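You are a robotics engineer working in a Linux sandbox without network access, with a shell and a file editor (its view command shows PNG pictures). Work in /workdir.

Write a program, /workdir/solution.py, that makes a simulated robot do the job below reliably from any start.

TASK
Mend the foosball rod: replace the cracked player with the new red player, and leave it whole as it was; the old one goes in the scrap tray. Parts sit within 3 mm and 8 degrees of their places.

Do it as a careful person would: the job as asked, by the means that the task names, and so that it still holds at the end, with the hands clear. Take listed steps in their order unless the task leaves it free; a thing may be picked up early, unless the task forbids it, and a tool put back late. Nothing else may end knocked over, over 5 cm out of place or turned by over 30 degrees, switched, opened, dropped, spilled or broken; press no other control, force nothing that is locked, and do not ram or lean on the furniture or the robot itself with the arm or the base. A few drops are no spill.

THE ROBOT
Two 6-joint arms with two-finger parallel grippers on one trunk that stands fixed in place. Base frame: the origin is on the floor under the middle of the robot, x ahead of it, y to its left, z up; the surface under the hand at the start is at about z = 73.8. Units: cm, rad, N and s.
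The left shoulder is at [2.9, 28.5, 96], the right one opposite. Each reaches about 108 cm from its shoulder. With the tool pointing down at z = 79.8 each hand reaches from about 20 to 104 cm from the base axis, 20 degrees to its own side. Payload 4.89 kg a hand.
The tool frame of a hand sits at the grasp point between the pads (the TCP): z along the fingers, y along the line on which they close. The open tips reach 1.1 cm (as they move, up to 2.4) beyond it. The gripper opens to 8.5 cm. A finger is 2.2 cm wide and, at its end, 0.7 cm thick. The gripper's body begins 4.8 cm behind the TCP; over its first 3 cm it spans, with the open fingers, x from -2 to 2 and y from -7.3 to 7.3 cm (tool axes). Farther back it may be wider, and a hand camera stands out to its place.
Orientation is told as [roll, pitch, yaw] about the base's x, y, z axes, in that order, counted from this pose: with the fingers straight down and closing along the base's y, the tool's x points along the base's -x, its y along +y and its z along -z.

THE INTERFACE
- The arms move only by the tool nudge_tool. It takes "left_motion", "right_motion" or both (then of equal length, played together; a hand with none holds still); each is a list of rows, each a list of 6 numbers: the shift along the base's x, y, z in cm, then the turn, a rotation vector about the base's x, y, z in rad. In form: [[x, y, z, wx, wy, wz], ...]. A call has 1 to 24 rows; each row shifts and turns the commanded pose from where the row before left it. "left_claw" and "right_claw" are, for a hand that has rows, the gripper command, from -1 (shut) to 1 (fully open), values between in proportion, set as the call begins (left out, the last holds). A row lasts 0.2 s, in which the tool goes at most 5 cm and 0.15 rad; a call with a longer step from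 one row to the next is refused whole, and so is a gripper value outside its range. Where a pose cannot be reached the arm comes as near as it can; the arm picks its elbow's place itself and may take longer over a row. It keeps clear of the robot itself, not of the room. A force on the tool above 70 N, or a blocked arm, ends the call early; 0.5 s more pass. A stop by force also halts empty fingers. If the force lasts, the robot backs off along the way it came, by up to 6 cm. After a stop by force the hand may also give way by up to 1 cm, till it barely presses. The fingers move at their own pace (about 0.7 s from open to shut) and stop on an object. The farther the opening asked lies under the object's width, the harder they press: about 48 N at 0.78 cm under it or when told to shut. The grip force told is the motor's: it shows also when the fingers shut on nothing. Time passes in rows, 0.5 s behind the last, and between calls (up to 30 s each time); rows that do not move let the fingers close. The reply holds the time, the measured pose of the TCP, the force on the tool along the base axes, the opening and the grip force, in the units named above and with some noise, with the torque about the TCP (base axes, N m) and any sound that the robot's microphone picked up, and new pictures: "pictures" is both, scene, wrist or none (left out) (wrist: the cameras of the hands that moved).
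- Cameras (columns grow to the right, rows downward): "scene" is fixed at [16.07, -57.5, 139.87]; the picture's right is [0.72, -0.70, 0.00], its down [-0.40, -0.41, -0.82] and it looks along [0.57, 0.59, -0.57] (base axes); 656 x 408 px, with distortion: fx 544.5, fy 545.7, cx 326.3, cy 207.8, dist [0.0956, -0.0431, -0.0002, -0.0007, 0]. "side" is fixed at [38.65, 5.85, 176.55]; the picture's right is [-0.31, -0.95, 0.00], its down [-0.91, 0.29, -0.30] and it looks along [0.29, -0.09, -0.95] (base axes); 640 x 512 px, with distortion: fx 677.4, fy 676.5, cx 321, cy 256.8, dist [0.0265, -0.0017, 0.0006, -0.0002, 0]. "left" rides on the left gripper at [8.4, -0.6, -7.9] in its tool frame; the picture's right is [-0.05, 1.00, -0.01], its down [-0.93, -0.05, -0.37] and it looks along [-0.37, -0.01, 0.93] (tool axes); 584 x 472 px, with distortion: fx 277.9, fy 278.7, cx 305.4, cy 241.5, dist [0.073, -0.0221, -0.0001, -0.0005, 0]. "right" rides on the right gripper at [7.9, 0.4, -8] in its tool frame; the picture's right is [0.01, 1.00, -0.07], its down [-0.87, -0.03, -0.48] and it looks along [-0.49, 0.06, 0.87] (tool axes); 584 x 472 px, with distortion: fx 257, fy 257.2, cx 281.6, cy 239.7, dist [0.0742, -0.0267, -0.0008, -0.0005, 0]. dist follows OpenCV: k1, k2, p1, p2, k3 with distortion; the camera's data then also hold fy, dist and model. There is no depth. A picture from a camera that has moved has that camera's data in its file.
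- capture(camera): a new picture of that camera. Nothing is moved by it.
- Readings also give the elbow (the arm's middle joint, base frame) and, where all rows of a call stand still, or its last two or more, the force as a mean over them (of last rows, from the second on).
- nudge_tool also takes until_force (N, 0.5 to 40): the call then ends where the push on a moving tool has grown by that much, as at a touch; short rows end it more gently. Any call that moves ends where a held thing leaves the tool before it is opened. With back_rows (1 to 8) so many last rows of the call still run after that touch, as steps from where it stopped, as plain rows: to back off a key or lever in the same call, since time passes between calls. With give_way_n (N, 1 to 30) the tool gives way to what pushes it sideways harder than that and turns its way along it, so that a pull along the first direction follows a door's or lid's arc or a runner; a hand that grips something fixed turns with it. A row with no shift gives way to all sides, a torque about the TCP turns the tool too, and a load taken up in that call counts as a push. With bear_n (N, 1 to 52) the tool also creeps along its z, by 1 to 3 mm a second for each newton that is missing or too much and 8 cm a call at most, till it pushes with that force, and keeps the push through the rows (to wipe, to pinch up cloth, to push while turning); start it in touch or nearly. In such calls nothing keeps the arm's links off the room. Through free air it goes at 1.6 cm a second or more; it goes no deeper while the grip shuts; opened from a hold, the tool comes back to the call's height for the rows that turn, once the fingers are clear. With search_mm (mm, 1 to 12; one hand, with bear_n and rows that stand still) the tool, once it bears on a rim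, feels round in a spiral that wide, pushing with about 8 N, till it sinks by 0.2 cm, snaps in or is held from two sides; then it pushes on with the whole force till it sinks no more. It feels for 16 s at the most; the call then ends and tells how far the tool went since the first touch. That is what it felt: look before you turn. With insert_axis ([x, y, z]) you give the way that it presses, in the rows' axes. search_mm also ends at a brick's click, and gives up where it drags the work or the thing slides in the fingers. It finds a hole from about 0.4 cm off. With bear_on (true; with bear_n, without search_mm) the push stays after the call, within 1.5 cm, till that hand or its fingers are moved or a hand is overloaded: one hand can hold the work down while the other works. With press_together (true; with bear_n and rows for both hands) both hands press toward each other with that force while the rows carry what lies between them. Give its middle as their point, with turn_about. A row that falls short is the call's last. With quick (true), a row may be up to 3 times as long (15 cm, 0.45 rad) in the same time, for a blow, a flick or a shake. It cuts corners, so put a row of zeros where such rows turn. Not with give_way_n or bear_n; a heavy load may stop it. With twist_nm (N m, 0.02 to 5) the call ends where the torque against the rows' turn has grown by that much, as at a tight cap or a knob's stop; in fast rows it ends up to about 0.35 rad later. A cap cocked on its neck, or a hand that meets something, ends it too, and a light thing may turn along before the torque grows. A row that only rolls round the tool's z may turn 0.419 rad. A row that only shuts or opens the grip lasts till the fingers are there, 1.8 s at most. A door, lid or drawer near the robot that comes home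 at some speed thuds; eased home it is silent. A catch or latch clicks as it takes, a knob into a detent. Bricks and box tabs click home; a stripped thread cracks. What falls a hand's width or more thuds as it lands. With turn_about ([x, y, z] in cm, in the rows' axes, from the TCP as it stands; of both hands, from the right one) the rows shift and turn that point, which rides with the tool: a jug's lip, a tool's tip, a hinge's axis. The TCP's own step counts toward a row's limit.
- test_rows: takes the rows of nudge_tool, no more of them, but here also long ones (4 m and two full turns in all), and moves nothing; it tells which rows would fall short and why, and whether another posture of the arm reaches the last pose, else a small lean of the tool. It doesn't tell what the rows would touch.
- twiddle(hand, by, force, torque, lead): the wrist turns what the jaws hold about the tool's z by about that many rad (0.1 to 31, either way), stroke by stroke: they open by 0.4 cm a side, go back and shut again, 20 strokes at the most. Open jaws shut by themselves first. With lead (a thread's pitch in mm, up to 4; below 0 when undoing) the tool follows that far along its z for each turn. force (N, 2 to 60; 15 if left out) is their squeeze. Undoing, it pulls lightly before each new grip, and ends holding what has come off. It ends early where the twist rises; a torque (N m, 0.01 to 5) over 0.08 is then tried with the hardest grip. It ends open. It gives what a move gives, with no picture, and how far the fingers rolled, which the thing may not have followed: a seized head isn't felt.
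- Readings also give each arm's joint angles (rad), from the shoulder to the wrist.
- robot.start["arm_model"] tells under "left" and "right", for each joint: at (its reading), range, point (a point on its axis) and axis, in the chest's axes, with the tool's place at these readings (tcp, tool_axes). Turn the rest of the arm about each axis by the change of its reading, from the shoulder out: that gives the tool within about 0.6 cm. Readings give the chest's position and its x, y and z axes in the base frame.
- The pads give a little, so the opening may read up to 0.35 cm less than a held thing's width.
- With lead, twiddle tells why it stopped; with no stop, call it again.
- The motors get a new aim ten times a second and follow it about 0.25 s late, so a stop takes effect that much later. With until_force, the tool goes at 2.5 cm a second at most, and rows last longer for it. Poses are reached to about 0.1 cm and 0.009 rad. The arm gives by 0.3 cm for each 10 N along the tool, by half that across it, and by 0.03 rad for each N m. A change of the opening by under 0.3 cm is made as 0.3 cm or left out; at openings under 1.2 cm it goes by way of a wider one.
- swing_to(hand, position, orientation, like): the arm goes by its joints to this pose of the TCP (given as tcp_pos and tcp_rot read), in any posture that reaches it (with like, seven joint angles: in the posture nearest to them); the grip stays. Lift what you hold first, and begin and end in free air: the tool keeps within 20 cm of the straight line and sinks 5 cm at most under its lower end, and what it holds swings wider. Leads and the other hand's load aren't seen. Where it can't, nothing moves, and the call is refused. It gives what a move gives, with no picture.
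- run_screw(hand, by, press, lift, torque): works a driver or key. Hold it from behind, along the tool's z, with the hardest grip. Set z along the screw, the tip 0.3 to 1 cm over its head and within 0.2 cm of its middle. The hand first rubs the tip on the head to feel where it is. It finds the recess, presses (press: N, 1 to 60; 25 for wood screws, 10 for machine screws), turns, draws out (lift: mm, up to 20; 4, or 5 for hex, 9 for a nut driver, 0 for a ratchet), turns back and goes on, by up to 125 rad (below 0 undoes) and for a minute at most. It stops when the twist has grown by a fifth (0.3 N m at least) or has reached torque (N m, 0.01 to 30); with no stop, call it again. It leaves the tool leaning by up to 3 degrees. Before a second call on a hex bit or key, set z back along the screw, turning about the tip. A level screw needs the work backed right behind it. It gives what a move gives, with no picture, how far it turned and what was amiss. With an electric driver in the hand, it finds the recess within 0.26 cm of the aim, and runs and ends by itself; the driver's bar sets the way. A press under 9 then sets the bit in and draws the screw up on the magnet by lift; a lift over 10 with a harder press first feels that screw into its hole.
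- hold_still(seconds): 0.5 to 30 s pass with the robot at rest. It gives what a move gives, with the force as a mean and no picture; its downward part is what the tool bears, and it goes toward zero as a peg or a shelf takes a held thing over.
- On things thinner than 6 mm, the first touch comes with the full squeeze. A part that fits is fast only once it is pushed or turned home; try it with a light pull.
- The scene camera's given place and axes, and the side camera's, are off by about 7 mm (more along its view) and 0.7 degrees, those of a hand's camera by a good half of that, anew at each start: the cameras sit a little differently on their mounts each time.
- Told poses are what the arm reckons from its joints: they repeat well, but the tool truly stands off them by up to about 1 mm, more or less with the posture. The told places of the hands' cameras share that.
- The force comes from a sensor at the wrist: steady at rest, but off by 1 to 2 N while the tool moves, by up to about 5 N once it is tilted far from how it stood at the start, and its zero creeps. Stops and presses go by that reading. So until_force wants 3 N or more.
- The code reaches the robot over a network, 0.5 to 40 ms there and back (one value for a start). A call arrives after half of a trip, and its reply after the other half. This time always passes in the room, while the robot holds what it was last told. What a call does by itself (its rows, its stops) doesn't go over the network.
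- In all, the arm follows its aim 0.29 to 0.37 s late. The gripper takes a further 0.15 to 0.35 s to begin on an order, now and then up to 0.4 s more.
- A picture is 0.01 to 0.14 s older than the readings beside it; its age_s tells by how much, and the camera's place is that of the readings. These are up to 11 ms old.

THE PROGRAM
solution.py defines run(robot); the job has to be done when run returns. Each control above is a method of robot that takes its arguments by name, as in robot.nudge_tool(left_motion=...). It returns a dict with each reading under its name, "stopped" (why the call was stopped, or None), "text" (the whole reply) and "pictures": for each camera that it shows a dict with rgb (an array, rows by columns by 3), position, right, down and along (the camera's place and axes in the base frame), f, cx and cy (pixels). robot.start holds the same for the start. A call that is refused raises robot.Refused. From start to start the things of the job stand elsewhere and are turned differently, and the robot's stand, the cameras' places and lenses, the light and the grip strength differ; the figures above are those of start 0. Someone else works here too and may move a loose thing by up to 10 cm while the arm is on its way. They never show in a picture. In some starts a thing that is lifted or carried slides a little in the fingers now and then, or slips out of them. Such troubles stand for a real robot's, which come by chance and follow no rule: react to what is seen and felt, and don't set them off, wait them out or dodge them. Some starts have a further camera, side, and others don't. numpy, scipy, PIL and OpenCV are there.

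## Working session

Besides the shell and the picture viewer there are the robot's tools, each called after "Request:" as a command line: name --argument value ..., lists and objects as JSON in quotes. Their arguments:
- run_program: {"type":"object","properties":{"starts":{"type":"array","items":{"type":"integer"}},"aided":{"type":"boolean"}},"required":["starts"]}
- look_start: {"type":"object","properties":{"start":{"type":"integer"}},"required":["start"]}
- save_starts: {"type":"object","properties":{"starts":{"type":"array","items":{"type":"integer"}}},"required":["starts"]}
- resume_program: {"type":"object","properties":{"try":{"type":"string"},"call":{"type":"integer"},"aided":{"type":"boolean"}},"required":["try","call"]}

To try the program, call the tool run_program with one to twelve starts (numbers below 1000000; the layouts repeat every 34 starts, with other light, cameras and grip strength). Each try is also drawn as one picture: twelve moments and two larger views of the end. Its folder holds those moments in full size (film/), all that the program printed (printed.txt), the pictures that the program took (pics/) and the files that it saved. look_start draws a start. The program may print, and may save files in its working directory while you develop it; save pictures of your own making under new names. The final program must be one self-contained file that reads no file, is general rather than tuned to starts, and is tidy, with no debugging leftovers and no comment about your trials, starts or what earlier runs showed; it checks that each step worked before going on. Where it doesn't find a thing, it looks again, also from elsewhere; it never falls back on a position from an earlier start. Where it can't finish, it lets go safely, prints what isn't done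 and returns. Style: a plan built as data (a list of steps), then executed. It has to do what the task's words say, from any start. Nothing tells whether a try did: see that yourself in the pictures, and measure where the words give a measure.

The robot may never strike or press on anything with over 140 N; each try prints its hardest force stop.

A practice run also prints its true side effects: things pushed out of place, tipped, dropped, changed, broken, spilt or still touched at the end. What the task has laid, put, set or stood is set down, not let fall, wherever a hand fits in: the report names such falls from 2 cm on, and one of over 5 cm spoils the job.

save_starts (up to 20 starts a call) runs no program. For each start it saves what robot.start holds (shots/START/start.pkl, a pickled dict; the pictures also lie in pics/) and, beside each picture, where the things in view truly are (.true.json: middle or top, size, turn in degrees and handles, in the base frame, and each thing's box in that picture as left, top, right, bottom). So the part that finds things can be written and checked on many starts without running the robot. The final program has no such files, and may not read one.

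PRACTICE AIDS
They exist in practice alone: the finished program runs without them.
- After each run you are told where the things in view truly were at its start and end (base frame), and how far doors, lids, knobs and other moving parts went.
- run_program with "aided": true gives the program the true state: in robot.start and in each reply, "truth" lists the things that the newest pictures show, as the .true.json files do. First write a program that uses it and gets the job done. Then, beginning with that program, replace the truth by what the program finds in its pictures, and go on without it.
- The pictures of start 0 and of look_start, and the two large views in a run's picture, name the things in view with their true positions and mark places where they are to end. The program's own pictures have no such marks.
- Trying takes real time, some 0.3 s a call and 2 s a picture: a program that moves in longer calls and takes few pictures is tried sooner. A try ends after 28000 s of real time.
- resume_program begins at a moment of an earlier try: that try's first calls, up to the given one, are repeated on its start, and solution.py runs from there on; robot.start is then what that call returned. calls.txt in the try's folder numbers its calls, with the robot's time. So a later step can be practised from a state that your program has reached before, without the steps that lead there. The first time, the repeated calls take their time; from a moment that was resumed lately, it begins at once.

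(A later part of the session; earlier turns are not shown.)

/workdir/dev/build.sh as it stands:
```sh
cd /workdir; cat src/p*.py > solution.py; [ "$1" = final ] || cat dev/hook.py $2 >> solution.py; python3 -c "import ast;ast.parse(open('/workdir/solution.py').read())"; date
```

```bash
cd /workdir && cat src/p6_job.py dev/hook.py
```

```text
# ------------------------------------------------------------------------------------- the job

SEEN = 0.55    # the least rating at which a thing counts as seen

# Stances to look from, for the right arm (the left one's are mirrored): heading from straight
# across the bench, tilt (degrees), and the TCP's place short of, beside and over the stand.
OVERVIEWS = [(0, 15, 12, 13, 36), (0, 15, 12, -13, 36)]
CLOSE_VIEWS = [(70, -15, 4, 7, 36), (75, 30, 8, 0, 19), (5, 45, 8, 0, 15), (-60, 25, 8, 0, 19)]
FURTHER_VIEWS = [(70, 0, 14, 4, 36), (-60, 0, 14, -4, 36)]


class Mender:
    """Carries out the steps of the plan."""

    def __init__(self, robot):
        self.robot = robot
        self.bench = Bench()
        self.arms = [Arm(robot, "right"), Arm(robot, "left")]    # the better placed one first
        self.active = None
        self.survey_views = []

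    # Moving about

    def room(self, arm, gap, but=None):
        boxes, level, load = self.bench.boxes(but), self.bench.level, arm.load_spheres()
        return lambda stances: np.min([arm.room(stances, opening, boxes, level, load)
                                       for opening in {round(arm.gap, 1), round(gap, 1)}], 0)

    def go(self, arm, stance, gap=None):
        """Travel to a stance by a way that is clear."""
        rows = route(arm, stance, self.room(arm, arm.gap if gap is None else gap))
        if rows is None:
            raise Setback("there is no clear way for the hand")
        if arm.follow(rows, gap=gap):
            raise Setback("the arm was stopped on its way")

    def withdraw(self, arm):
        self.go(arm, np.r_[arm.base + (32, -16 * arm.mirror, 20), 0, 0])

    def engage(self, arm):
        """Give one arm the bench to itself."""
        if arm is not self.active:
            self.withdraw(next(other for other in self.arms if other is not arm))
            self.active = arm

    def look_from(self, arm, places):
        """Pictures from those of these places round the stand that the arm can get to."""
        views = []
        gap = None if arm.load else WIDE_OPEN
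        for heading, tilt, short, beside, over in places:
            heading = bearing(self.bench.stand[:3, 1]) + arm.mirror * heading * DEG
            offset = UP * over - short * toward(heading) + arm.mirror * beside * toward(heading + QUARTER)
            wish = np.r_[self.bench.stand[:3, 3] + offset, heading, tilt * DEG]
            inward = np.r_[unit((arm.base - wish[:3]) * (1, 1, 0)), 0, 0]
            stances = wish + np.arange(25)[:, None] * inward
            free = (self.room(arm, gap or arm.gap)(stances) > 2) & (arm.posture(stances)[0] < 79)
            if free.any():
                self.go(arm, stances[free.argmax()], gap)
                views.append(arm.look())
        if not views:
            raise Setback("the hand can't get to where it would see the bench")
        return views

    def look_at(self, arm, point, but):
        """A near picture of a place on the bench, from where nothing hides it."""
        turns = grid(np.arange(-180, 180, 20) * DEG, np.array([-15, 5, 25, 40]) * DEG, (19, 25, 32))
        stances = np.c_[np.zeros((len(turns), 3)), turns[:, :2]]
        axes = tool_pose(stances)[:, :3, :3]
        rays = axes @ unit(np.array([-0.33, 0, 1])) * turns[:, 2:]
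        stances[:, :3] = point - rays - axes @ arm.lens
        lines = point - rays[:, None] * np.linspace(0.2, 1, 16)[:, None]
        open_view = self.bench.boxes(but).distance(lines).min(1)
        costs = (2 * np.maximum(3 - open_view, 0) + np.abs(turns[:, 1]) + 0.1 * turns[:, 2]
                 + 0.3 * np.abs(arm.swing(stances)))
        costs[self.room(arm, WIDE_OPEN)(stances) < 1.5] = np.inf
        if np.isinf(costs.min()):
            raise Setback("the hand can't get near enough for a good look")
        self.go(arm, stances[costs.argmin()], WIDE_OPEN)
        return arm.look()

    # Finding things

    def sight_stand(self, pictures):
        """The stand's likely poses in these pictures, the best first."""
        arms = {arm.side: arm for arm in self.arms}
        slides = grid(np.arange(45, 106, 1.2), np.arange(-60, 61, 1.2), np.arange(-150, -29, 20) * DEG)
        found = [locate(WHOLE_ROD, [frame(UP * BENCH_LEVEL)], slides,
                        [arms[name].view(picture) if name in arms else View(picture)], step=1.2)
                 for name, picture in pictures.items()]
        support = [rating + sum(max(agreed - 0.3, 0) for other, agreed in found
                                if other is not pose and length(other[:3, 3] - pose[:3, 3]) < 5) / 2
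                   for pose, rating in found]
        return [found[i][0] for i in np.argsort(support)[::-1] if support[i] > 0.45]

    def stand_guesses(self):
        """Poses that the stand may have: from the first pictures, then from other places."""
        yield from self.sight_stand(self.robot.start["pictures"])
        for across, arm in product((30, 5), list(self.arms)):
            self.bench.stand = None
            self.engage(arm)
            self.go(arm, np.array([58, -across * arm.mirror, BENCH_LEVEL + 42, 0, 15 * DEG]))
            yield from self.sight_stand({name: self.robot.capture(camera=name)["pictures"][name]
                                         for name in (arm.side, "scene")})

    def calibrate(self, arm, views, jump):
        """Fit the stand's pose, and that of the camera on its mount, to pictures of the stand."""
        stand, mount = self.bench.stand, arm.mount.copy()
        solids = STAND + [solid for part in self.bench.parts.values() if part.on_rod
                          for solid in placed(part.kind.solids, frame(UP * part.seat))]
        leeway = 0.002 if any(other.calibrated for other in self.arms) else 2.0
        spread = [leeway] * 3 + [leeway / 20] + [0.4, 0.4, 0.7] + [0.01] * 3

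        def pose_of(values):
            return moved(stand, values[:3], UP * values[3])

        self.bench.stand = pose_of(fit(solids, pose_of, spread, views, jump=jump,
                                       mount_of=lambda values: mount @ frame(values[4:7], values[7:])))
        return rating_at(solids, self.bench.stand, views)

    def find_stand(self):
        """Find the stand and the leaflet behind it, and choose the arm to work with."""
        bench = self.bench
        for bench.stand in self.stand_guesses():
            at_top = np.array([np.r_[carry(bench.stand, UP * 30), bearing(bench.stand[:3, 0]) + turn,
                                     ROD_TILTS[0]] for turn in (0, np.pi)])
            self.arms.sort(key=lambda arm: arm.posture(at_top)[0].min())
            self.engage(self.arms[0])
            views = self.survey_views = self.look_from(self.arms[0], OVERVIEWS)
            levels = [moved(bench.stand, UP * rise) for rise in (-1.6, -0.8, 0, 0.8, 1.6)]
            near = grid(*[np.arange(-7, 8)] * 2, np.arange(-60, 61, 20) * DEG)
            bench.stand = locate(WHOLE_ROD, levels, near, views, step=1.0, tries=1)[0]
            if self.calibrate(self.arms[0], views, 1.5) > SEEN:
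                break
        else:
            raise GiveUp("the rod's stand was not found")
        behind = grid(*[np.arange(-24, 25, 1.5)] * 2, np.arange(-30, 31, 10) * DEG)
        leaflet, rating = locate(LEAFLET, [bench.stand @ frame((14, 16, 0))], behind, views,
                                 bench.screens(), step=1.5)
        bench.leaflet = leaflet if rating > 0.7 else None

    def measure_stand(self):
        """Look at the stand from all round, which fixes its place and calibrates the camera."""
        arm, bench = self.arms[0], self.bench
        views = self.survey_views = self.survey_views + self.look_from(arm, CLOSE_VIEWS)
        self.calibrate(arm, views, 1.2)
        if self.calibrate(arm, views, 0.3) < SEEN:
            raise Setback("the near pictures don't show the stand where it should be")
        arm.calibrated = True
        if bench.leaflet is not None:
            bench.leaflet = follow_up(LEAFLET, bench.leaflet, views[:2], bench.screens()[:-len(LEAFLET_STRIPS)])[0]
        bench.note_bare_spots(views[:3])

    def overviews(self, arm):
        """Sets of pictures of the whole bench: those at hand, then new ones, then more."""
        if self.survey_views:
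            yield self.survey_views
        views = self.look_from(arm, OVERVIEWS)
        yield views
        yield views + self.look_from(arm, FURTHER_VIEWS)

    def find_tray(self):
        bench = self.bench
        slides = bench.search_slides(1.2, np.arange(0, 180, 30) * DEG, "tray")
        for views in self.overviews(self.active):
            tray = locate(TRAY, [bench.stand], slides, views[:4], bench.screens(), step=1.2)[0]
            tray, rating = settle(TRAY, tray, views[:4], bench.screens())
            if rating > 0.65:
                bench.tray = tray
                return
        raise Setback("the scrap tray was not found")

    def sight_part(self, part, slides, views, tries):
        """The best match for a loose part among slides from the stand, on any of its faces."""
        bench, kind = self.bench, part.kind
        inside = bench.in_tray(np.c_[slides[:, :2], 0 * slides[:, 2]] + bench.stand[:3, 3])
        screens = bench.screens(part)
        grounds = [(~inside, bench.level, screens + placed(TRAY, bench.tray)),
                   (inside, bench.level + TRAY_FLOOR, screens)]
        found = [(None, 0.0)]
        for (there, level, hiding), face in product(grounds, kind.faces()):
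            if kind.round and upright(face):
                there = there & (slides[:, 2] == 0)
            if there.any():
                start = kind.resting(bench.stand @ face, level)
                pose = locate(kind.solids, [start], slides[there], views, hiding, tries=tries)[0]
                found.append(settle(kind.solids, pose, views, hiding))
        return max(found, key=lambda item: item[1])

    def find_part(self, name):
        """Search the bench for a loose part, and make sure of it from near."""
        bench, part, arm = self.bench, self.bench.parts[name], self.active
        part.pose = None
        slides = bench.search_slides(0.6, np.arange(0, 360, 20) * DEG, part)
        for views in self.overviews(arm):
            for _ in range(2):
                guess, rating = self.sight_part(part, slides, views, 8)
                if rating < 0.4:
                    break
                apart = length(slides[:, :2] + bench.stand[:2, 3] - guess[:2, 3])
                view = self.look_at(arm, carry(guess, part.kind.middle), part)
                pose, rating = self.sight_part(part, slides[apart < 7], [view], 3)
                if rating > SEEN + 0.05:
                    part.pose = pose
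                    return
                slides = slides[apart > 1.5]
        raise Setback(f"the {name} was not found")

    def confirm(self, arm, part, pose):
        """Look whether a part lies about where it should; returns its pose as seen now."""
        seen, rating = follow_up(part.kind.solids, pose, [arm.look()], self.bench.screens(part),
                                 turns=not (part.kind.round and upright(pose)))
        part.pose = seen if rating > SEEN else None
        if part.pose is None:
            raise Setback(f"the {part.name} is not where it was")
        return seen

    # Handling parts

    def close_in(self, arm, stance, width, opening):
        """Go the last stretch to a part and shut the jaws. Tells whether they hold it."""
        arm.trim(backed(stance, STAND_OFF))
        arm.shift(stance[:3] - arm.stance[:3], 0.5, until_force=6)
        if length(stance[:3] - arm.stance[:3]) < 0.7:
            arm.stay(3, gap=0)
            if abs(arm.gap - width) < 0.3:
                return True
        self.let_go(arm, opening)
        return False

    @staticmethod
    def let_go(arm, opening):
        arm.load = None
        arm.stay(2, gap=opening)
        arm.shift(-STAND_OFF * arm.tool[:3, 2], 1.3)

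    def pick(self, part, way):
        """Take a part and lift it off the rod or the bench."""
        arm, pose = way.arm, way.start
        self.go(arm, backed(way.stance(pose), STAND_OFF), way.opening)
        if not part.on_rod:
            pose = self.confirm(arm, part, pose)
            if length(pose[:3, 3] - way.start[:3, 3]) > 0.7:
                raise Setback(f"the {part.name} has moved")
        if not self.close_in(arm, way.stance(pose), way.width, way.opening):
            part.pose = None
            raise Setback(f"the jaws did not close on the {part.name}")
        arm.load, arm.hold = part, way.hold.copy()
        arm.hold[[0, 2], 3] = (np.linalg.inv(arm.tool) @ pose)[[0, 2], 3]
        from_rod, part.on_rod, part.pose = part.on_rod, False, None
        if from_rod and part.kind.press_fit:
            arm.shift(UP * 2, 0.3)
        rise = ROD_TOP + 1.5 - self.foot_height(arm) if from_rod else 4.0
        if arm.shift(UP * rise, 1.0):
            raise Setback(f"the {part.name} does not come free")

    def foot_height(self, arm):
        """How high the lowest point of the held part is over the bench."""
        return carry(arm.tool @ arm.hold, arm.load.kind.corners)[:, 2].min() - self.bench.level

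    def check_hold(self, arm):
        arm.look(at_load=True)

    def set_down(self, part, way):
        """Lower the held part until it stands, let go, and look that it stays."""
        arm = way.arm
        self.go(arm, raised(stance_of(way.goal @ np.linalg.inv(arm.hold)), 4.0))
        self.check_hold(arm)
        drop = self.foot_height(arm) + self.bench.level - carry(way.goal, part.kind.corners)[:, 2].min()
        steps = np.r_[np.full(7, (drop - 0.6) / 7), np.full(8, 0.15)]
        arm.nudge(np.outer(steps, (0, 0, -1, 0, 0, 0)), until_force=4)
        pose = moved(way.goal, ((arm.tool @ arm.hold)[:3, 3] - way.goal[:3, 3]) * (1, 1, 0))
        self.let_go(arm, way.opening)
        self.confirm(arm, part, pose)

    def thread(self, part, way):
        """Bring the held part over the rod's end and down to its seat."""
        arm = way.arm
        seat = part.seat + part.kind.low[2]
        hover = raised(stance_of(way.goal @ np.linalg.inv(arm.hold)), ROD_TOP + 1.5 - seat)
        self.go(arm, hover)
        self.check_hold(arm)
        arm.trim(raised(hover, -0.9))
        arm.shift(UP * (ROD_TOP - 1.0 - self.foot_height(arm)), 0.2, until_force=4)
        for reach in (4, 7):
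            if self.foot_height(arm) > ROD_TOP - 0.8:
                arm.stay(bear_n=8, search_mm=reach, insert_axis=[0, 0, -1])
        if self.foot_height(arm) > ROD_TOP - 0.8:
            arm.shift(UP * 2.5, 1.0)
            raise Setback(f"the {part.name} did not go onto the rod")
        drop = self.foot_height(arm) - seat
        if drop > 0.2:
            count = int(np.ceil(max(drop - 0.5, 0) / 0.5))
            steps = np.r_[np.full(count, (drop - 0.5) / max(count, 1)), np.full(6, 0.15)]
            arm.nudge(np.outer(steps, (0, 0, -1, 0, 0, 0)), until_force=8)
        if part.kind.press_fit:
            arm.stay(5, bear_n=25, insert_axis=[0, 0, -1])
            arm.stay(5, bear_n=48, insert_axis=[0, 0, -1])
            arm.stay(3)
            for _ in range(4):
                arm.nudge([[0, 0, 0.05, 0, 0, 0], [0] * 6, [0] * 6])
        part.on_rod = True
        self.let_go(arm, way.opening)

    def plan_transfer(self, part, goals_for):
        """The next transfer toward the goals, and whether it is the last."""
        pose = self.bench.pose(part)
        for arms, regrasps in product((self.arms[:1], self.arms), range(3)):
            way = next_transfer(self.bench, arms, part, pose, goals_for, regrasps)
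            if way:
                return way, not regrasps
        raise GiveUp(f"no hand can move the {part.name} from where it is")

    def bring(self, name, goals_for, put):
        """Bring a part to one of its goals, by way of the bench where it needs another grasp."""
        part, last = self.bench.parts[name], False
        self.survey_views = []
        while not last:
            if self.bench.pose(part) is None:
                self.find_part(name)
            way, last = self.plan_transfer(part, goals_for)
            self.engage(way.arm)
            self.pick(part, way)
            (put if last else self.set_down)(part, way)

    def take_off(self, name):
        self.bring(name, self.bench.parking, self.set_down)

    def scrap(self, name):
        self.bring(name, self.bench.scrapping, self.set_down)

    def put_on(self, name):
        self.bring(name, self.bench.seating, self.thread)

    def clear_hands(self):
        self.withdraw(self.active)

    def recover(self, setback):
        arm = self.active
        if arm.load:
            arm.load = None
            arm.shift(UP * 3, 1.0, gap=4)


PLAN = [
    ("find the stand", Mender.find_stand),
    ("measure the stand", Mender.measure_stand),
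    ("find the scrap tray", Mender.find_tray),
    ("find the new player", Mender.find_part, "new player"),
    ("take off the grip", Mender.take_off, "grip"),
    ("take off the bumper", Mender.take_off, "bumper"),
    ("take off the top player", Mender.take_off, "top player"),
    ("take off the spacer", Mender.take_off, "spacer"),
    ("scrap the cracked player", Mender.scrap, "cracked player"),
    ("put on the new player", Mender.put_on, "new player"),
    ("put back the spacer", Mender.put_on, "spacer"),
    ("put back the top player", Mender.put_on, "top player"),
    ("put back the bumper", Mender.put_on, "bumper"),
    ("put back the grip", Mender.put_on, "grip"),
    ("take the hands away", Mender.clear_hands),
]


def run(robot):
    mender = Mender(robot)
    for label, action, *arguments in PLAN:
        for _ in range(4):
            try:
                action(mender, *arguments)
                print("done:", label)
                break
            except Setback as setback:
                print(f"{label}: {setback}")
                mender.recover(setback)
        else:
            return


# ======== practice-only logging
import pickle, sys, time
np.set_printoptions(precision=2,suppress=True,linewidth=220)
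_LOG=[]; _M=[]
_TN={'grip':'black rod grip','bumper':'rubber bumper','spacer':'white spacer','top player':'red player','new player':'red player','cracked player':'cracked player'}
def _who():
    f=sys._getframe(2); n=[]
    while f and len(n)<4:
        if not f.f_code.co_name.startswith(('_','<')): n.append(f.f_code.co_name)
        f=f.f_back
    return '<'.join(x for x in n if x not in('nudge','run','bring','look'))
class _Spy:
    def __init__(s,r): s.r=r; s.n=0
    def __getattr__(s,k): return getattr(s.r,k)
    def nudge_tool(s,**a):
        r=s.r.nudge_tool(**a); s.n+=1; h='left' if 'left_motion' in a else 'right'
        ex=[x[:90] for x in r['text'].split('\n') if not x.startswith(('left','right','t:','chest'))]
        print('  #%d'%s.n,r['t'],h[0],_who(),len(a[h+'_motion']),{k:v for k,v in a.items() if k in('until_force','bear_n','search_mm','give_way_n')} or '',r[h+'_tcp_pos'],'F',r[h+'_contact_force'],'gap',r[h+'_finger_gap'],ex or '')
        return r
    def capture(s,camera):
        r=s.r.capture(camera=camera); s.n+=1; m=_M[0]; b=m.bench
        p=dict(r['pictures'][camera]); a=next((a for a in m.arms if a.side==camera),m.arms[0])
        p.update(n=s.n,who=_who(),truth=r.get('truth'),tool=a.tool,gap=a.gap,mount=a.mount.copy(),load=a.load and a.load.name,hold=None if a.hold is None else a.hold.copy(),stand=b.stand,tray=b.tray,leaflet=b.leaflet,parts={k:(q.on_rod,q.pose) for k,q in b.parts.items()},side=camera,target=getattr(m,'_target',None))
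        _LOG.append(p); return r
def _cmp(tag,part,pose):
    T=[t for t in (_LOG[-1]['truth'] or []) if t['name']==_TN[part.name]]
    if pose is None or not T: print('CMP',tag,part.name,None if pose is None else carry(pose,part.kind.middle),[t['centre'] for t in T]); return
    c=carry(pose,part.kind.middle); t=min(T,key=lambda t:length(c-t['centre']))
    print('CMP',tag,part.name,'err',c-t['centre'],'yaw %.0f/%.0f'%(bearing(pose[:3,0])/DEG,t['yaw']),'tilt %.0f/%d'%(np.arccos(np.clip(pose[2,2],-1,1))/DEG,t['tilt']))
def _wrap(cls,name,after):
    f=getattr(cls,name)
    def _g(s,*a,**k):
        if name=='confirm': s._target=(a[1].name,a[2])
        try: return f(s,*a,**k)
        finally: after(s,*a)
    setattr(cls,name,_g)
_wrap(Mender,'confirm',lambda s,arm,part,*a:_cmp('confirm',part,part.pose))
_wrap(Mender,'check_hold',lambda s,arm,*a:arm.load and _cmp('hold',arm.load,arm.tool@arm.hold))
_ra=rating_at
def rating_at(*a,**k):
    r=_ra(*a,**k); print('  rating %.2f'%r,_who(),a[1][:3,3]); return r
_mi=Mender.__init__
def _init(s,r): _M.append(s); _mi(s,r)
Mender.__init__=_init
_pt=Mender.plan_transfer
def _plan(s,part,*a):
    t=time.process_time(); w,l=_pt(s,part,*a); S=np.linalg.inv(s.bench.stand); d=np.array([1,1,1,1/DEG,1/DEG])
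    print('PLAN',part.name,w.arm.side,l,'cost %.1f w %.1f'%(w.cost,w.width),(w.stance(S@w.start)*d).round(),(w.stance(S@w.goal)*d).round(),'cpu %.1f'%(time.process_time()-t)); return w,l
Mender.plan_transfer=_plan
_run=run
def run(robot):
    try: _run(_Spy(robot))
    finally:
        pickle.dump(_LOG,open('log.pkl','wb')); print('cpu',round(time.process_time())); print(' '*2500+'.')
```

```bash
cd /workdir && bash dev/build.sh
```

```text
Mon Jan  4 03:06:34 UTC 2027
```

Request:
run_program --starts '[0,3]' --aided true

```text
start 0: the program ran to its end; ended at 218 s after 101 calls; force stops 0; side effects: none; picture: runs/006_start0/film.png
truly, at the start (base frame, cm): rubber bumper middle [69.5, -5.9, 78.1], turned -97.0 degrees; red player middle [69.4, -7.2, 79.9], turned -97.0 degrees; white spacer middle [69.5, -5.9, 82.7], turned -97.0 degrees; red player middle [57.9, -18.8, 74.8], turned -166.0 degrees; white spacer middle [69.5, -5.9, 88.3], turned -97.0 degrees; red player middle [69.4, -7.2, 91.1], turned -97.0 degrees; rubber bumper middle [69.5, -5.9, 93.0], turned -97.0 degrees; black rod grip middle [69.5, -5.9, 98.9], turned -97.0 degrees; cracked player middle [69.4, -7.2, 85.5], turned -97.0 degrees; scrap tray top [75.3, 17.8, 74.2], turned -108.0 degrees; scrap tray middle [75.3, 17.8, 75.2], turned -108.0 degrees
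truly, at the end (base frame, cm): rubber bumper middle [69.5, -5.9, 78.1], turned -97.0 degrees; red player middle [69.4, -7.2, 80.0], turned -97.0 degrees; white spacer middle [69.5, -5.9, 82.8], turned -97.0 degrees; red player middle [57.9, -18.8, 74.8], turned -166.0 degrees; white spacer middle [57.6, -4.5, 75.6], turned -97.0 degrees; red player middle [60.9, 22.3, 74.8], turned -127.0 degrees; rubber bumper middle [60.3, -32.0, 74.7], turned 173.0 degrees; black rod grip middle [62.8, 7.2, 75.0], turned 96.0 degrees; cracked player middle [75.0, 17.7, 75.2], turned 173.0 degrees; scrap tray top [75.3, 17.8, 74.2], turned -108.0 degrees; scrap tray middle [75.3, 17.8, 75.2], turned -108.0 degrees; skirt spring middle [44.7, -60.8, 74.2], turned -119.0 degrees; foosball leaflet middle [85.3, -20.9, 87.0], turned -99.0 degrees; yellow bumper skirt middle [50.7, -57.4, 74.6], turned -141.0 degrees
                                                                                                                                                                                                                                                                                                                                                                                                                                                                                                                                                                                                                                                                                                                                                                                                                                                                                                                                                                                                                                                                                                                                                                                                                                                                                                                                                                                                                                                                                                                                            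                                                                                                                                                                                                                                                                                                                                                                                                                                                                                                                                                                                                                                                                                                                                                                                                                                                                                                                                                                                                                                                      .

start 3: the program ran to its end; ended at 28 s after 13 calls; force stops 0; side effects: none; picture: runs/006_start3/film.png
truly, at the start (base frame, cm): rubber bumper middle [74.9, 25.8, 78.6], turned -94.0 degrees; red player middle [74.8, 24.6, 80.5], turned -94.0 degrees; white spacer middle [74.9, 25.8, 83.3], turned -94.0 degrees; red player middle [86.9, 22.1, 75.3], turned 70.0 degrees; white spacer middle [74.9, 25.8, 88.9], turned -94.0 degrees; red player middle [74.8, 24.5, 91.6], turned -94.0 degrees; rubber bumper middle [74.9, 25.8, 93.5], turned -94.0 degrees; black rod grip middle [74.9, 25.8, 99.5], turned -94.0 degrees; cracked player middle [74.8, 24.5, 86.1], turned -94.0 degrees; scrap tray top [79.4, 50.1, 74.7], turned -75.0 degrees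; scrap tray middle [79.4, 50.1, 75.7], turned -75.0 degrees; red bumper cap middle [66.9, -17.3, 75.3], turned -118.0 degrees; skirt spring middle [52.5, -26.0, 74.7], turned -55.0 degrees
truly, at the end (base frame, cm): rubber bumper middle [74.9, 25.8, 78.6], turned -94.0 degrees; red player middle [74.8, 24.6, 80.5], turned -94.0 degrees; white spacer middle [74.9, 25.8, 83.3], turned -94.0 degrees; red player middle [86.9, 22.1, 75.3], turned 70.0 degrees; white spacer middle [74.9, 25.8, 88.9], turned -94.0 degrees; red player middle [74.8, 24.5, 91.6], turned -94.0 degrees; rubber bumper middle [74.9, 25.8, 93.5], turned -94.0 degrees; black rod grip middle [74.9, 25.8, 99.5], turned -94.0 degrees; cracked player middle [74.8, 24.5, 86.1], turned -94.0 degrees; scrap tray top [79.4, 50.1, 74.7], turned -75.0 degrees; foosball leaflet middle [103.4, 6.9, 87.6], turned -101.0 degrees; scrap tray middle [79.4, 50.1, 75.7], turned -75.0 degrees; red bumper cap middle [66.9, -17.3, 75.3], turned -118.0 degrees; kicker ring middle [81.4, -18.8, 76.9], turned -90.0 degrees
                                                                                                                                                                                                                                                                                                                                                                                                                                                                                                                                                                                                                                                                                                                                                                                                                                                                                                                                                                                                                                                                                                                                                                                                                                                                                                                                                          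                                                                                                                                                                                                                                                                                                                                                                                                                                                                                                                                                                                                                                                                                                                                                                                                                                                                                                                                                                                                                                                                                                                                                                                                                                        .
```

```bash
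cd /workdir && cut -c1-190 runs/006_start3/printed.txt | head -60; echo ======; cut -c1-170 runs/006_start0/printed.txt | head -150
```

```text
  #1 9.3 r follow<go<withdraw 17  [37.96, -58.1, 116.0] F [0.2, 0.5, 0.1] gap 8.53 
  #2 12.1 l follow<go<look_from 11  [62.05, 13.8, 109.91] F [0.5, 0.3, -0.3] gap 8.53 
  #4 14.6 l follow<go<look_from 9  [63.94, 39.75, 110.1] F [0.6, -0.3, 0.1] gap 8.53 
  rating 0.70 calibrate<find_stand [74.66 26.16 74.49]
done: find the stand
  #6 19.7 l follow<go<look_from 12  [66.92, 28.05, 110.43] F [-0.4, 0.2, 0.3] gap 8.53 
  #8 22.0 l follow<go<look_from 8  [73.13, 34.02, 93.51] F [1.0, -0.2, 1.6] gap 8.53 
  #10 25.1 l follow<go<look_from 12  [66.7, 27.45, 89.55] F [1.1, -0.1, -0.1] gap 8.53 
  #12 27.9 l follow<go<look_from 11  [70.2, 19.46, 93.47] F [-0.7, 0.1, -0.2] gap 8.53 
  rating 0.68 calibrate<measure_stand [75.01 25.85 74.32]
  rating 0.68 calibrate<measure_stand [75.01 25.85 74.32]
  rating 0.94 settle<follow_up<measure_stand [94.14  8.77 74.49]
done: measure the stand
  rating 0.91 settle<find_tray [79.2  49.9  74.32]
done: find the scrap tray
  rating 0.61 settle<sight_part<find_part [86.55 20.85 75.32]
  rating 0.54 settle<sight_part<find_part [86.7  20.82 75.12]
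  rating 0.43 settle<sight_part<find_part [74.88 51.03 75.67]
  rating 0.43 settle<sight_part<find_part [74.89 50.98 75.47]
find the new player: there is no clear way for the hand
  rating 0.61 settle<sight_part<find_part [86.55 20.85 75.32]
  rating 0.54 settle<sight_part<find_part [86.7  20.82 75.12]
  rating 0.43 settle<sight_part<find_part [74.88 51.03 75.67]
  rating 0.43 settle<sight_part<find_part [74.89 50.98 75.47]
find the new player: there is no clear way for the hand
  rating 0.61 settle<sight_part<find_part [86.55 20.85 75.32]
  rating 0.54 settle<sight_part<find_part [86.7  20.82 75.12]
  rating 0.43 settle<sight_part<find_part [74.88 51.03 75.67]
  rating 0.43 settle<sight_part<find_part [74.89 50.98 75.47]
find the new player: there is no clear way for the hand
  rating 0.61 settle<sight_part<find_part [86.55 20.85 75.32]
  rating 0.54 settle<sight_part<find_part [86.7  20.82 75.12]
  rating 0.43 settle<sight_part<find_part [74.88 51.03 75.67]
  rating 0.43 settle<sight_part<find_part [74.89 50.98 75.47]
find the new player: there is no clear way for the hand
cpu 35
                                                                                                                                                                                              
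======
  #1 9.3 l follow<go<withdraw 14  [37.88, 58.04, 116.02] F [0.5, -0.6, 0.1] gap 8.5 
  #2 12.3 r follow<go<look_from 12  [58.89, 7.71, 109.93] F [0.2, -0.1, -0.1] gap 8.5 
  #4 14.8 r follow<go<look_from 9  [56.85, -18.21, 110.09] F [0.5, 0.2, -0.3] gap 8.5 
  rating 0.59 calibrate<find_stand [68.89 -6.22 74.7 ]
done: find the stand
  #6 20.0 r follow<go<look_from 12  [60.88, -6.69, 110.63] F [-0.1, -0.9, -0.7] gap 8.5 
  #8 22.3 r follow<go<look_from 8  [65.9, -13.64, 93.75] F [-0.2, 1.4, 1.3] gap 8.5 
  #10 26.3 r follow<go<look_from 16  [60.86, -6.01, 89.62] F [0.0, 1.5, 0.9] gap 8.5 
  #12 29.2 r follow<go<look_from 11  [65.75, 1.07, 93.69] F [0.0, -0.6, -0.8] gap 8.5 
  rating 0.66 calibrate<measure_stand [69.57 -5.89 73.76]
  rating 0.66 calibrate<measure_stand [69.57 -5.9  73.76]
  rating 0.90 settle<follow_up<measure_stand [ 75.03 -18.97  74.7 ]
done: measure the stand
  rating 0.92 settle<find_tray [75.03 17.71 73.76]
done: find the scrap tray
  rating 0.91 settle<sight_part<find_part [ 59.18 -18.51  74.76]
  rating 0.83 settle<sight_part<find_part [ 59.24 -18.68  74.56]
  rating 0.42 settle<sight_part<find_part [71.53 21.14 75.11]
  rating 0.43 settle<sight_part<find_part [71.8  21.28 74.91]
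  #14 41.5 r follow<go<look_at 15  [58.99, -19.21, 84.97] F [0.0, 0.3, -0.7] gap 8.5 
  rating 0.84 settle<sight_part<find_part [ 59.11 -18.48  74.76]
  rating 0.77 settle<sight_part<find_part [ 59.25 -18.38  74.56]
done: find the new player
PLAN grip right True cost 1.3 w 2.5 [ 0. -0. 27. 90. 27.] [-12.  -9.   6.  90.  27.] cpu 0.5
  #16 45.9 r follow<go<pick 13  [66.94, -5.63, 105.51] F [0.0, 0.5, -0.1] gap 4.72 
  #17 46.9 r follow<trim<close_in 2  [66.9, -5.6, 105.4] F [0.1, 0.2, 0.2] gap 4.72 
  #18 49.5 r shift<close_in<pick 10 {'until_force': 6} [69.17, -5.74, 101.02] F [-0.1, 0.4, 0.1] gap 4.72 
  #19 51.4 r stay<close_in<pick 3  [69.16, -5.83, 101.04] F [-0.7, -2.5, 0.8] gap 2.54 
  #20 53.4 r shift<pick 7  [69.17, -5.77, 103.02] F [0.5, 0.5, -0.4] gap 2.54 ['heard: pop']
  #21 54.6 r shift<pick 3  [69.19, -5.8, 105.55] F [0.3, 0.7, -0.5] gap 2.54 
  #22 57.8 r follow<go<set_down 13  [61.73, 7.19, 83.69] F [0.3, 0.3, -0.1] gap 0.0 ['heard: thud', 'stopped in row 13 (right hand): the held thing left the tool; the com
take off the grip: the grip slipped out of the fingers
  #23 59.0 r shift<recover 3  [61.72, 7.22, 86.72] F [0.4, 0.4, -0.2] gap 4.02 
  #24 61.3 r follow<go<look_from 8  [59.28, 8.46, 109.76] F [0.1, 0.6, -0.3] gap 8.5 
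  #26 63.8 r follow<go<look_from 9  [56.01, -17.34, 109.73] F [-0.2, 0.6, -0.1] gap 8.5 
  rating 0.63 settle<sight_part<find_part [66.61  9.06 77.51]
  rating 0.93 settle<sight_part<find_part [68.53  8.18 75.06]
  rating 0.40 settle<sight_part<find_part [74.73 11.56 77.86]
  rating 0.76 settle<sight_part<find_part [79.81 18.86 75.41]
  #28 68.9 r follow<go<look_at 15  [69.74, 8.1, 85.21] F [-0.2, 0.2, 0.0] gap 8.5 
  rating 0.54 settle<sight_part<find_part [67.82  6.91 77.51]
  rating 0.81 settle<sight_part<find_part [68.51  8.16 75.06]
  rating 0.46 settle<sight_part<find_part [68.22 16.35 77.86]
  rating 0.50 settle<sight_part<find_part [68.57 15.83 75.41]
PLAN grip right True cost 5.3 w 2.5 [-14.  -4.   3.  75.  27.] [-12. -11.   3. 105.  27.] cpu 0.3
  #30 72.0 r follow<go<pick 9  [64.85, 9.62, 81.05] F [0.5, 0.4, -0.3] gap 3.47 
  rating 0.61 settle<follow_up<confirm<pick [68.34  8.42 75.06]
CMP confirm grip err [-0.56  0.32  0.06] yaw 157/65 tilt 90/91
  #32 73.4 r follow<trim<close_in 2  [64.65, 10.0, 81.0] F [0.5, 0.0, -0.4] gap 3.47 
  #33 76.1 r shift<close_in<pick 10 {'until_force': 6} [66.76, 9.08, 76.62] F [0.1, 0.1, -0.1] gap 3.47 
  #34 77.9 r stay<close_in<pick 3  [66.76, 9.08, 76.62] F [0.2, 0.2, 0.1] gap 2.61 
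  #35 79.3 r shift<pick 4  [66.76, 9.07, 80.59] F [0.0, 0.3, -1.0] gap 2.61 
  #36 81.3 r follow<go<set_down 7  [60.43, 6.89, 80.68] F [0.4, 1.0, -0.2] gap 2.61 
CMP hold grip err [-0.68 -0.06  0.02] yaw 89/96 tilt 90/91
  #38 84.8 r set_down<take_off 15 {'until_force': 4} [60.47, 6.9, 76.6] F [0.0, 1.0, 0.6] gap 2.61 ['stopped in row 15 (right hand): the force on the tool changed by as m
  #39 86.3 r stay<let_go<set_down 2  [60.47, 6.9, 76.61] F [0.2, 1.0, 0.5] gap 3.43 
  #40 87.7 r shift<let_go<set_down 4  [58.17, 6.5, 81.04] F [0.0, 0.6, -0.1] gap 3.43 
  rating 0.65 settle<follow_up<confirm<set_down [62.21  7.05 75.06]
CMP confirm grip err [-0.59 -0.15  0.06] yaw -175/96 tilt 90/91
done: take off the grip
PLAN bumper right True cost 2.5 w 2.3 [  1.  -0.  21. 180.  27.] [27. -7.  3. 90. 27.] cpu 0.3
  #42 92.1 r follow<go<pick 16  [69.2, -8.84, 99.28] F [0.0, 1.5, 0.6] gap 4.45 
  #43 93.2 r follow<trim<close_in 2  [69.17, -8.83, 99.43] F [-0.4, 1.2, 0.9] gap 4.45 
  #44 94.2 r follow<trim<close_in 2  [69.2, -8.99, 99.45] F [0.0, 1.8, 0.7] gap 4.45 
  #45 95.2 r follow<trim<close_in 2  [69.28, -8.91, 99.34] F [-0.3, 1.5, 1.1] gap 4.45 
  #46 97.8 r shift<close_in<pick 10 {'until_force': 6} [69.44, -6.58, 94.95] F [0.2, 1.3, 1.1] gap 4.45 
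  #47 99.7 r stay<close_in<pick 3  [69.43, -6.58, 94.96] F [-0.1, 1.3, 2.0] gap 2.26 
  #48 101.9 r shift<pick 8  [69.44, -6.59, 102.56] F [0.0, 1.6, 0.6] gap 2.26 
  #49 106.2 r follow<go<set_down 18  [59.63, -31.91, 80.53] F [0.2, 0.6, 0.0] gap 2.26 
CMP hold bumper err [ 0.11  0.01 -0.03] yaw 173/173 tilt 0/0
  #51 109.7 r set_down<take_off 15 {'until_force': 4} [59.66, -31.88, 76.62] F [0.5, 0.7, 0.7] gap 2.26 ['stopped in row 15 (right hand): the force on the tool changed by
  #52 111.5 r stay<let_go<set_down 2  [59.66, -31.89, 76.62] F [0.1, 0.7, 0.6] gap 4.49 
  #53 113.0 r shift<let_go<set_down 4  [57.39, -31.64, 81.07] F [0.3, 0.4, 0.0] gap 4.49 
  rating 0.91 settle<follow_up<confirm<set_down [ 60.23 -31.93  74.66]
CMP confirm bumper err [-0.07  0.07 -0.04] yaw 173/173 tilt 0/0
done: take off the bumper
PLAN top player right True cost 3.0 w 1.7 [  1.  -0.  19. 180.  27.] [-27. -12.   3. 150.  27.] cpu 0.3
  #55 117.8 r follow<go<pick 18  [69.17, -8.96, 97.37] F [-0.2, 0.9, 1.3] gap 3.86 
  #56 120.4 r shift<close_in<pick 10 {'until_force': 6} [69.47, -6.64, 92.93] F [0.1, 1.5, 1.5] gap 3.86 
  #57 122.2 r stay<close_in<pick 3  [69.47, -6.64, 92.95] F [0.3, 1.3, 2.0] gap 1.72 
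  #58 124.8 r shift<pick 10  [69.45, -6.63, 102.55] F [0.0, 1.3, 0.4] gap 1.72 
  #59 129.0 r follow<go<set_down 17  [61.21, 22.72, 80.61] F [0.0, 1.5, 0.7] gap 1.72 
CMP hold top player err [ 0.1   0.02 -0.04] yaw -127/-127 tilt 0/2
  #61 132.4 r set_down<take_off 15 {'until_force': 4} [61.24, 22.75, 76.69] F [0.3, 1.3, 1.7] gap 1.72 ['stopped in row 14 (right hand): the force on the tool changed by 
  #62 133.8 r stay<let_go<set_down 2  [61.25, 22.75, 76.68] F [0.4, 1.4, 1.0] gap 3.94 
  #63 135.3 r shift<let_go<set_down 4  [59.9, 20.89, 81.07] F [0.3, 1.2, 0.7] gap 3.94 
  rating 0.71 settle<follow_up<confirm<set_down [61.85 23.61 74.76]
CMP confirm top player err [ 0.19  0.28 -0.04] yaw -126/-127 tilt 0/0
done: take off the top player
PLAN spacer right True cost 3.2 w 1.5 [  0.  -0.  16. 150.  27.] [  0. -12.   3. 150.  27.] cpu 0.4
  #65 139.7 r follow<go<pick 15  [67.96, -8.14, 94.18] F [0.1, 1.4, 0.5] gap 3.63 
  #66 140.8 r follow<trim<close_in 2  [67.8, -8.12, 94.21] F [0.1, 1.3, 0.8] gap 3.63 
  #67 141.8 r follow<trim<close_in 2  [67.92, -8.13, 94.08] F [0.1, 1.5, 0.8] gap 3.63 
  #68 144.4 r shift<close_in<pick 10 {'until_force': 6} [69.21, -6.34, 89.71] F [0.3, 1.2, 1.2] gap 3.63 
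  #69 146.2 r stay<close_in<pick 3  [69.21, -6.34, 89.71] F [0.2, 1.6, 1.0] gap 1.48 
  #70 149.7 r shift<pick 14  [69.16, -6.33, 102.83] F [0.3, 1.3, 0.3] gap 1.48 
  #71 152.8 r follow<go<set_down 12  [57.36, -4.87, 80.98] F [0.3, 1.2, 0.7] gap 1.48 
CMP hold spacer err [ 0.1  -0.01 -0.02] yaw -97/-97 tilt 0/0
  #73 156.3 r set_down<take_off 15 {'until_force': 4} [57.37, -4.9, 76.91] F [0.5, 1.5, 1.0] gap 1.48 ['stopped in row 15 (right hand): the force on the tool changed by a
  #74 157.8 r stay<let_go<set_down 2  [57.37, -4.9, 76.91] F [0.4, 1.4, 0.9] gap 3.63 
  #75 159.2 r shift<let_go<set_down 4  [55.97, -6.76, 81.36] F [0.4, 1.6, 0.6] gap 3.63 
  rating 0.78 settle<follow_up<confirm<set_down [57.63 -4.53 75.56]
CMP confirm spacer err [ 0.03 -0.03 -0.04] yaw -97/-97 tilt 0/0
done: take off the spacer
PLAN cracked player right True cost 4.5 w 1.7 [  1.  -0.  14. 180.  27.] [-24.   3.   3.  90.  27.] cpu 0.1
  #77 162.3 r follow<go<pick 10  [69.28, -8.88, 91.75] F [-0.1, 1.2, 0.9] gap 3.98 
  #78 163.3 r follow<trim<close_in 2  [69.22, -8.97, 91.89] F [-0.2, 1.4, 0.8] gap 3.98 
  #79 166.3 r shift<close_in<pick 11 {'until_force': 6} [69.37, -6.98, 87.73] F [-0.8, -1.6, -0.9] gap 3.98 ['stopped in row 11 (right hand): the force on the tool change
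  #80 168.1 r stay<close_in<pick 3  [69.39, -6.97, 87.76] F [0.3, -3.5, 0.7] gap 1.72 
  #81 171.9 r shift<pick 16  [69.37, -6.87, 102.98] F [0.1, 1.7, 0.5] gap 1.72 
  #82 177.1 r follow<go<set_down 22  [75.26, 17.7, 81.41] F [0.5, 0.6, -0.2] gap 1.72 
CMP hold cracked player err [ 0.06  0.02 -0.05] yaw 173/174 tilt 0/1
  #84 180.2 r set_down<scrap 15 {'until_force': 4} [75.28, 17.7, 77.42] F [0.8, 0.8, 0.8] gap 1.72 ['stopped in row 13 (right hand): the force on the tool changed by as m
  #85 181.8 r stay<let_go<set_down 2  [75.28, 17.69, 77.42] F [0.6, 0.7, 0.2] gap 3.94 
  #86 183.3 r shift<let_go<set_down 4  [72.94, 18.0, 81.83] F [0.4, 0.4, -0.7] gap 3.94 
  rating 0.54 settle<follow_up<confirm<set_down [76.76 17.52 75.11]
CMP confirm cracked player None [[75.0, 17.7, 75.2]]
scrap the cracked player: the cracked player is not where it was
  #88 186.4 r follow<go<look_from 11  [59.23, 8.43, 109.73] F [0.2, 0.2, -0.7] gap 8.5 
  #90 188.8 r follow<go<look_from 9  [56.08, -17.34, 109.79] F [0.4, 0.4, -0.8] gap 8.5 
  rating 0.65 settle<sight_part<find_part [70.74 -9.74 74.76]
  rating 0.69 settle<sight_part<find_part [ 70.11 -10.02  74.56]
  rating 0.67 settle<sight_part<find_part [77.67 19.26 75.11]
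  rating 0.72 settle<sight_part<find_part [78.49 19.12 74.91]
  #92 194.2 r follow<go<look_at 15  [76.11, 20.04, 84.76] F [0.1, 0.4, -0.3] gap 8.5 
  rating 0.52 settle<sight_part<find_part [76.41 22.52 74.76]
  rating 0.32 settle<sight_part<find_part [75.72 25.6  74.56]
  rating 0.69 settle<sight_part<find_part [77.4  18.93 75.11]
  rating 0.71 settle<sight_part<find_part [77.62 18.99 74.91]
PLAN cracked player right True cost 12.5 w 7.5 [-27.   5.   2.  71.  27.] [-24.   2.   2.  56.  27.] cpu 0.4
  #94 197.1 r follow<go<pick 6  [75.81, 21.25, 80.62] F [0.4, -0.1, -0.7] gap 8.5 
  rating 0.62 settle<follow_up<confirm<pick [76.54 19.48 74.91]
CMP confirm cracked player err [ 2.37  2.75 -0.29] yaw 49/173 tilt 90/0
scrap the cracked player: the cracked player has moved
PLAN cracked player left True cost 5.5 w 2.0 [-25.   3.   3. 146.  27.] [-22.   2.   3. 161.  27.] cpu 2.8
  #96 203.4 r follow<go<withdraw 13  [56.86, -18.39, 98.24] F [0.3, 0.1, -0.8] gap 8.5 
  #97 206.6 r follow<go<withdraw 13  [37.97, -57.91, 115.94] F [0.1, 0.3, -0.6] gap 8.5 
  #98 211.0 l follow<go<pick 19  [74.64, 17.2, 81.31] F [-0.1, 0.9, 1.1] gap 4.25 
  rating 0.62 settle<follow_up<confirm<pick [78.15 20.59 74.91]
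CMP confirm cracked player err [ 4.24  3.56 -0.29] yaw 32/173 tilt 90/0
scrap the cracked player: the cracked player has moved
PLAN cracked player left True cost 8.0 w 7.5 [-28.   6.   2.  39.  10.] [-24.   2.   2.  84.  10.] cpu 2.8
  #100 218.1 l follow<go<pick 17  [78.73, 22.13, 80.84] F [-1.1, -0.6, -0.1] gap 8.46 
  rating 0.58 settle<follow_up<confirm<pick [77.57 18.62 74.91]
CMP confirm cracked player err [ 3.76  1.37 -0.29] yaw 21/173 tilt 90/0
scrap the cracked player: the cracked player has moved
cpu 33
                                                                                                                                                                          
```

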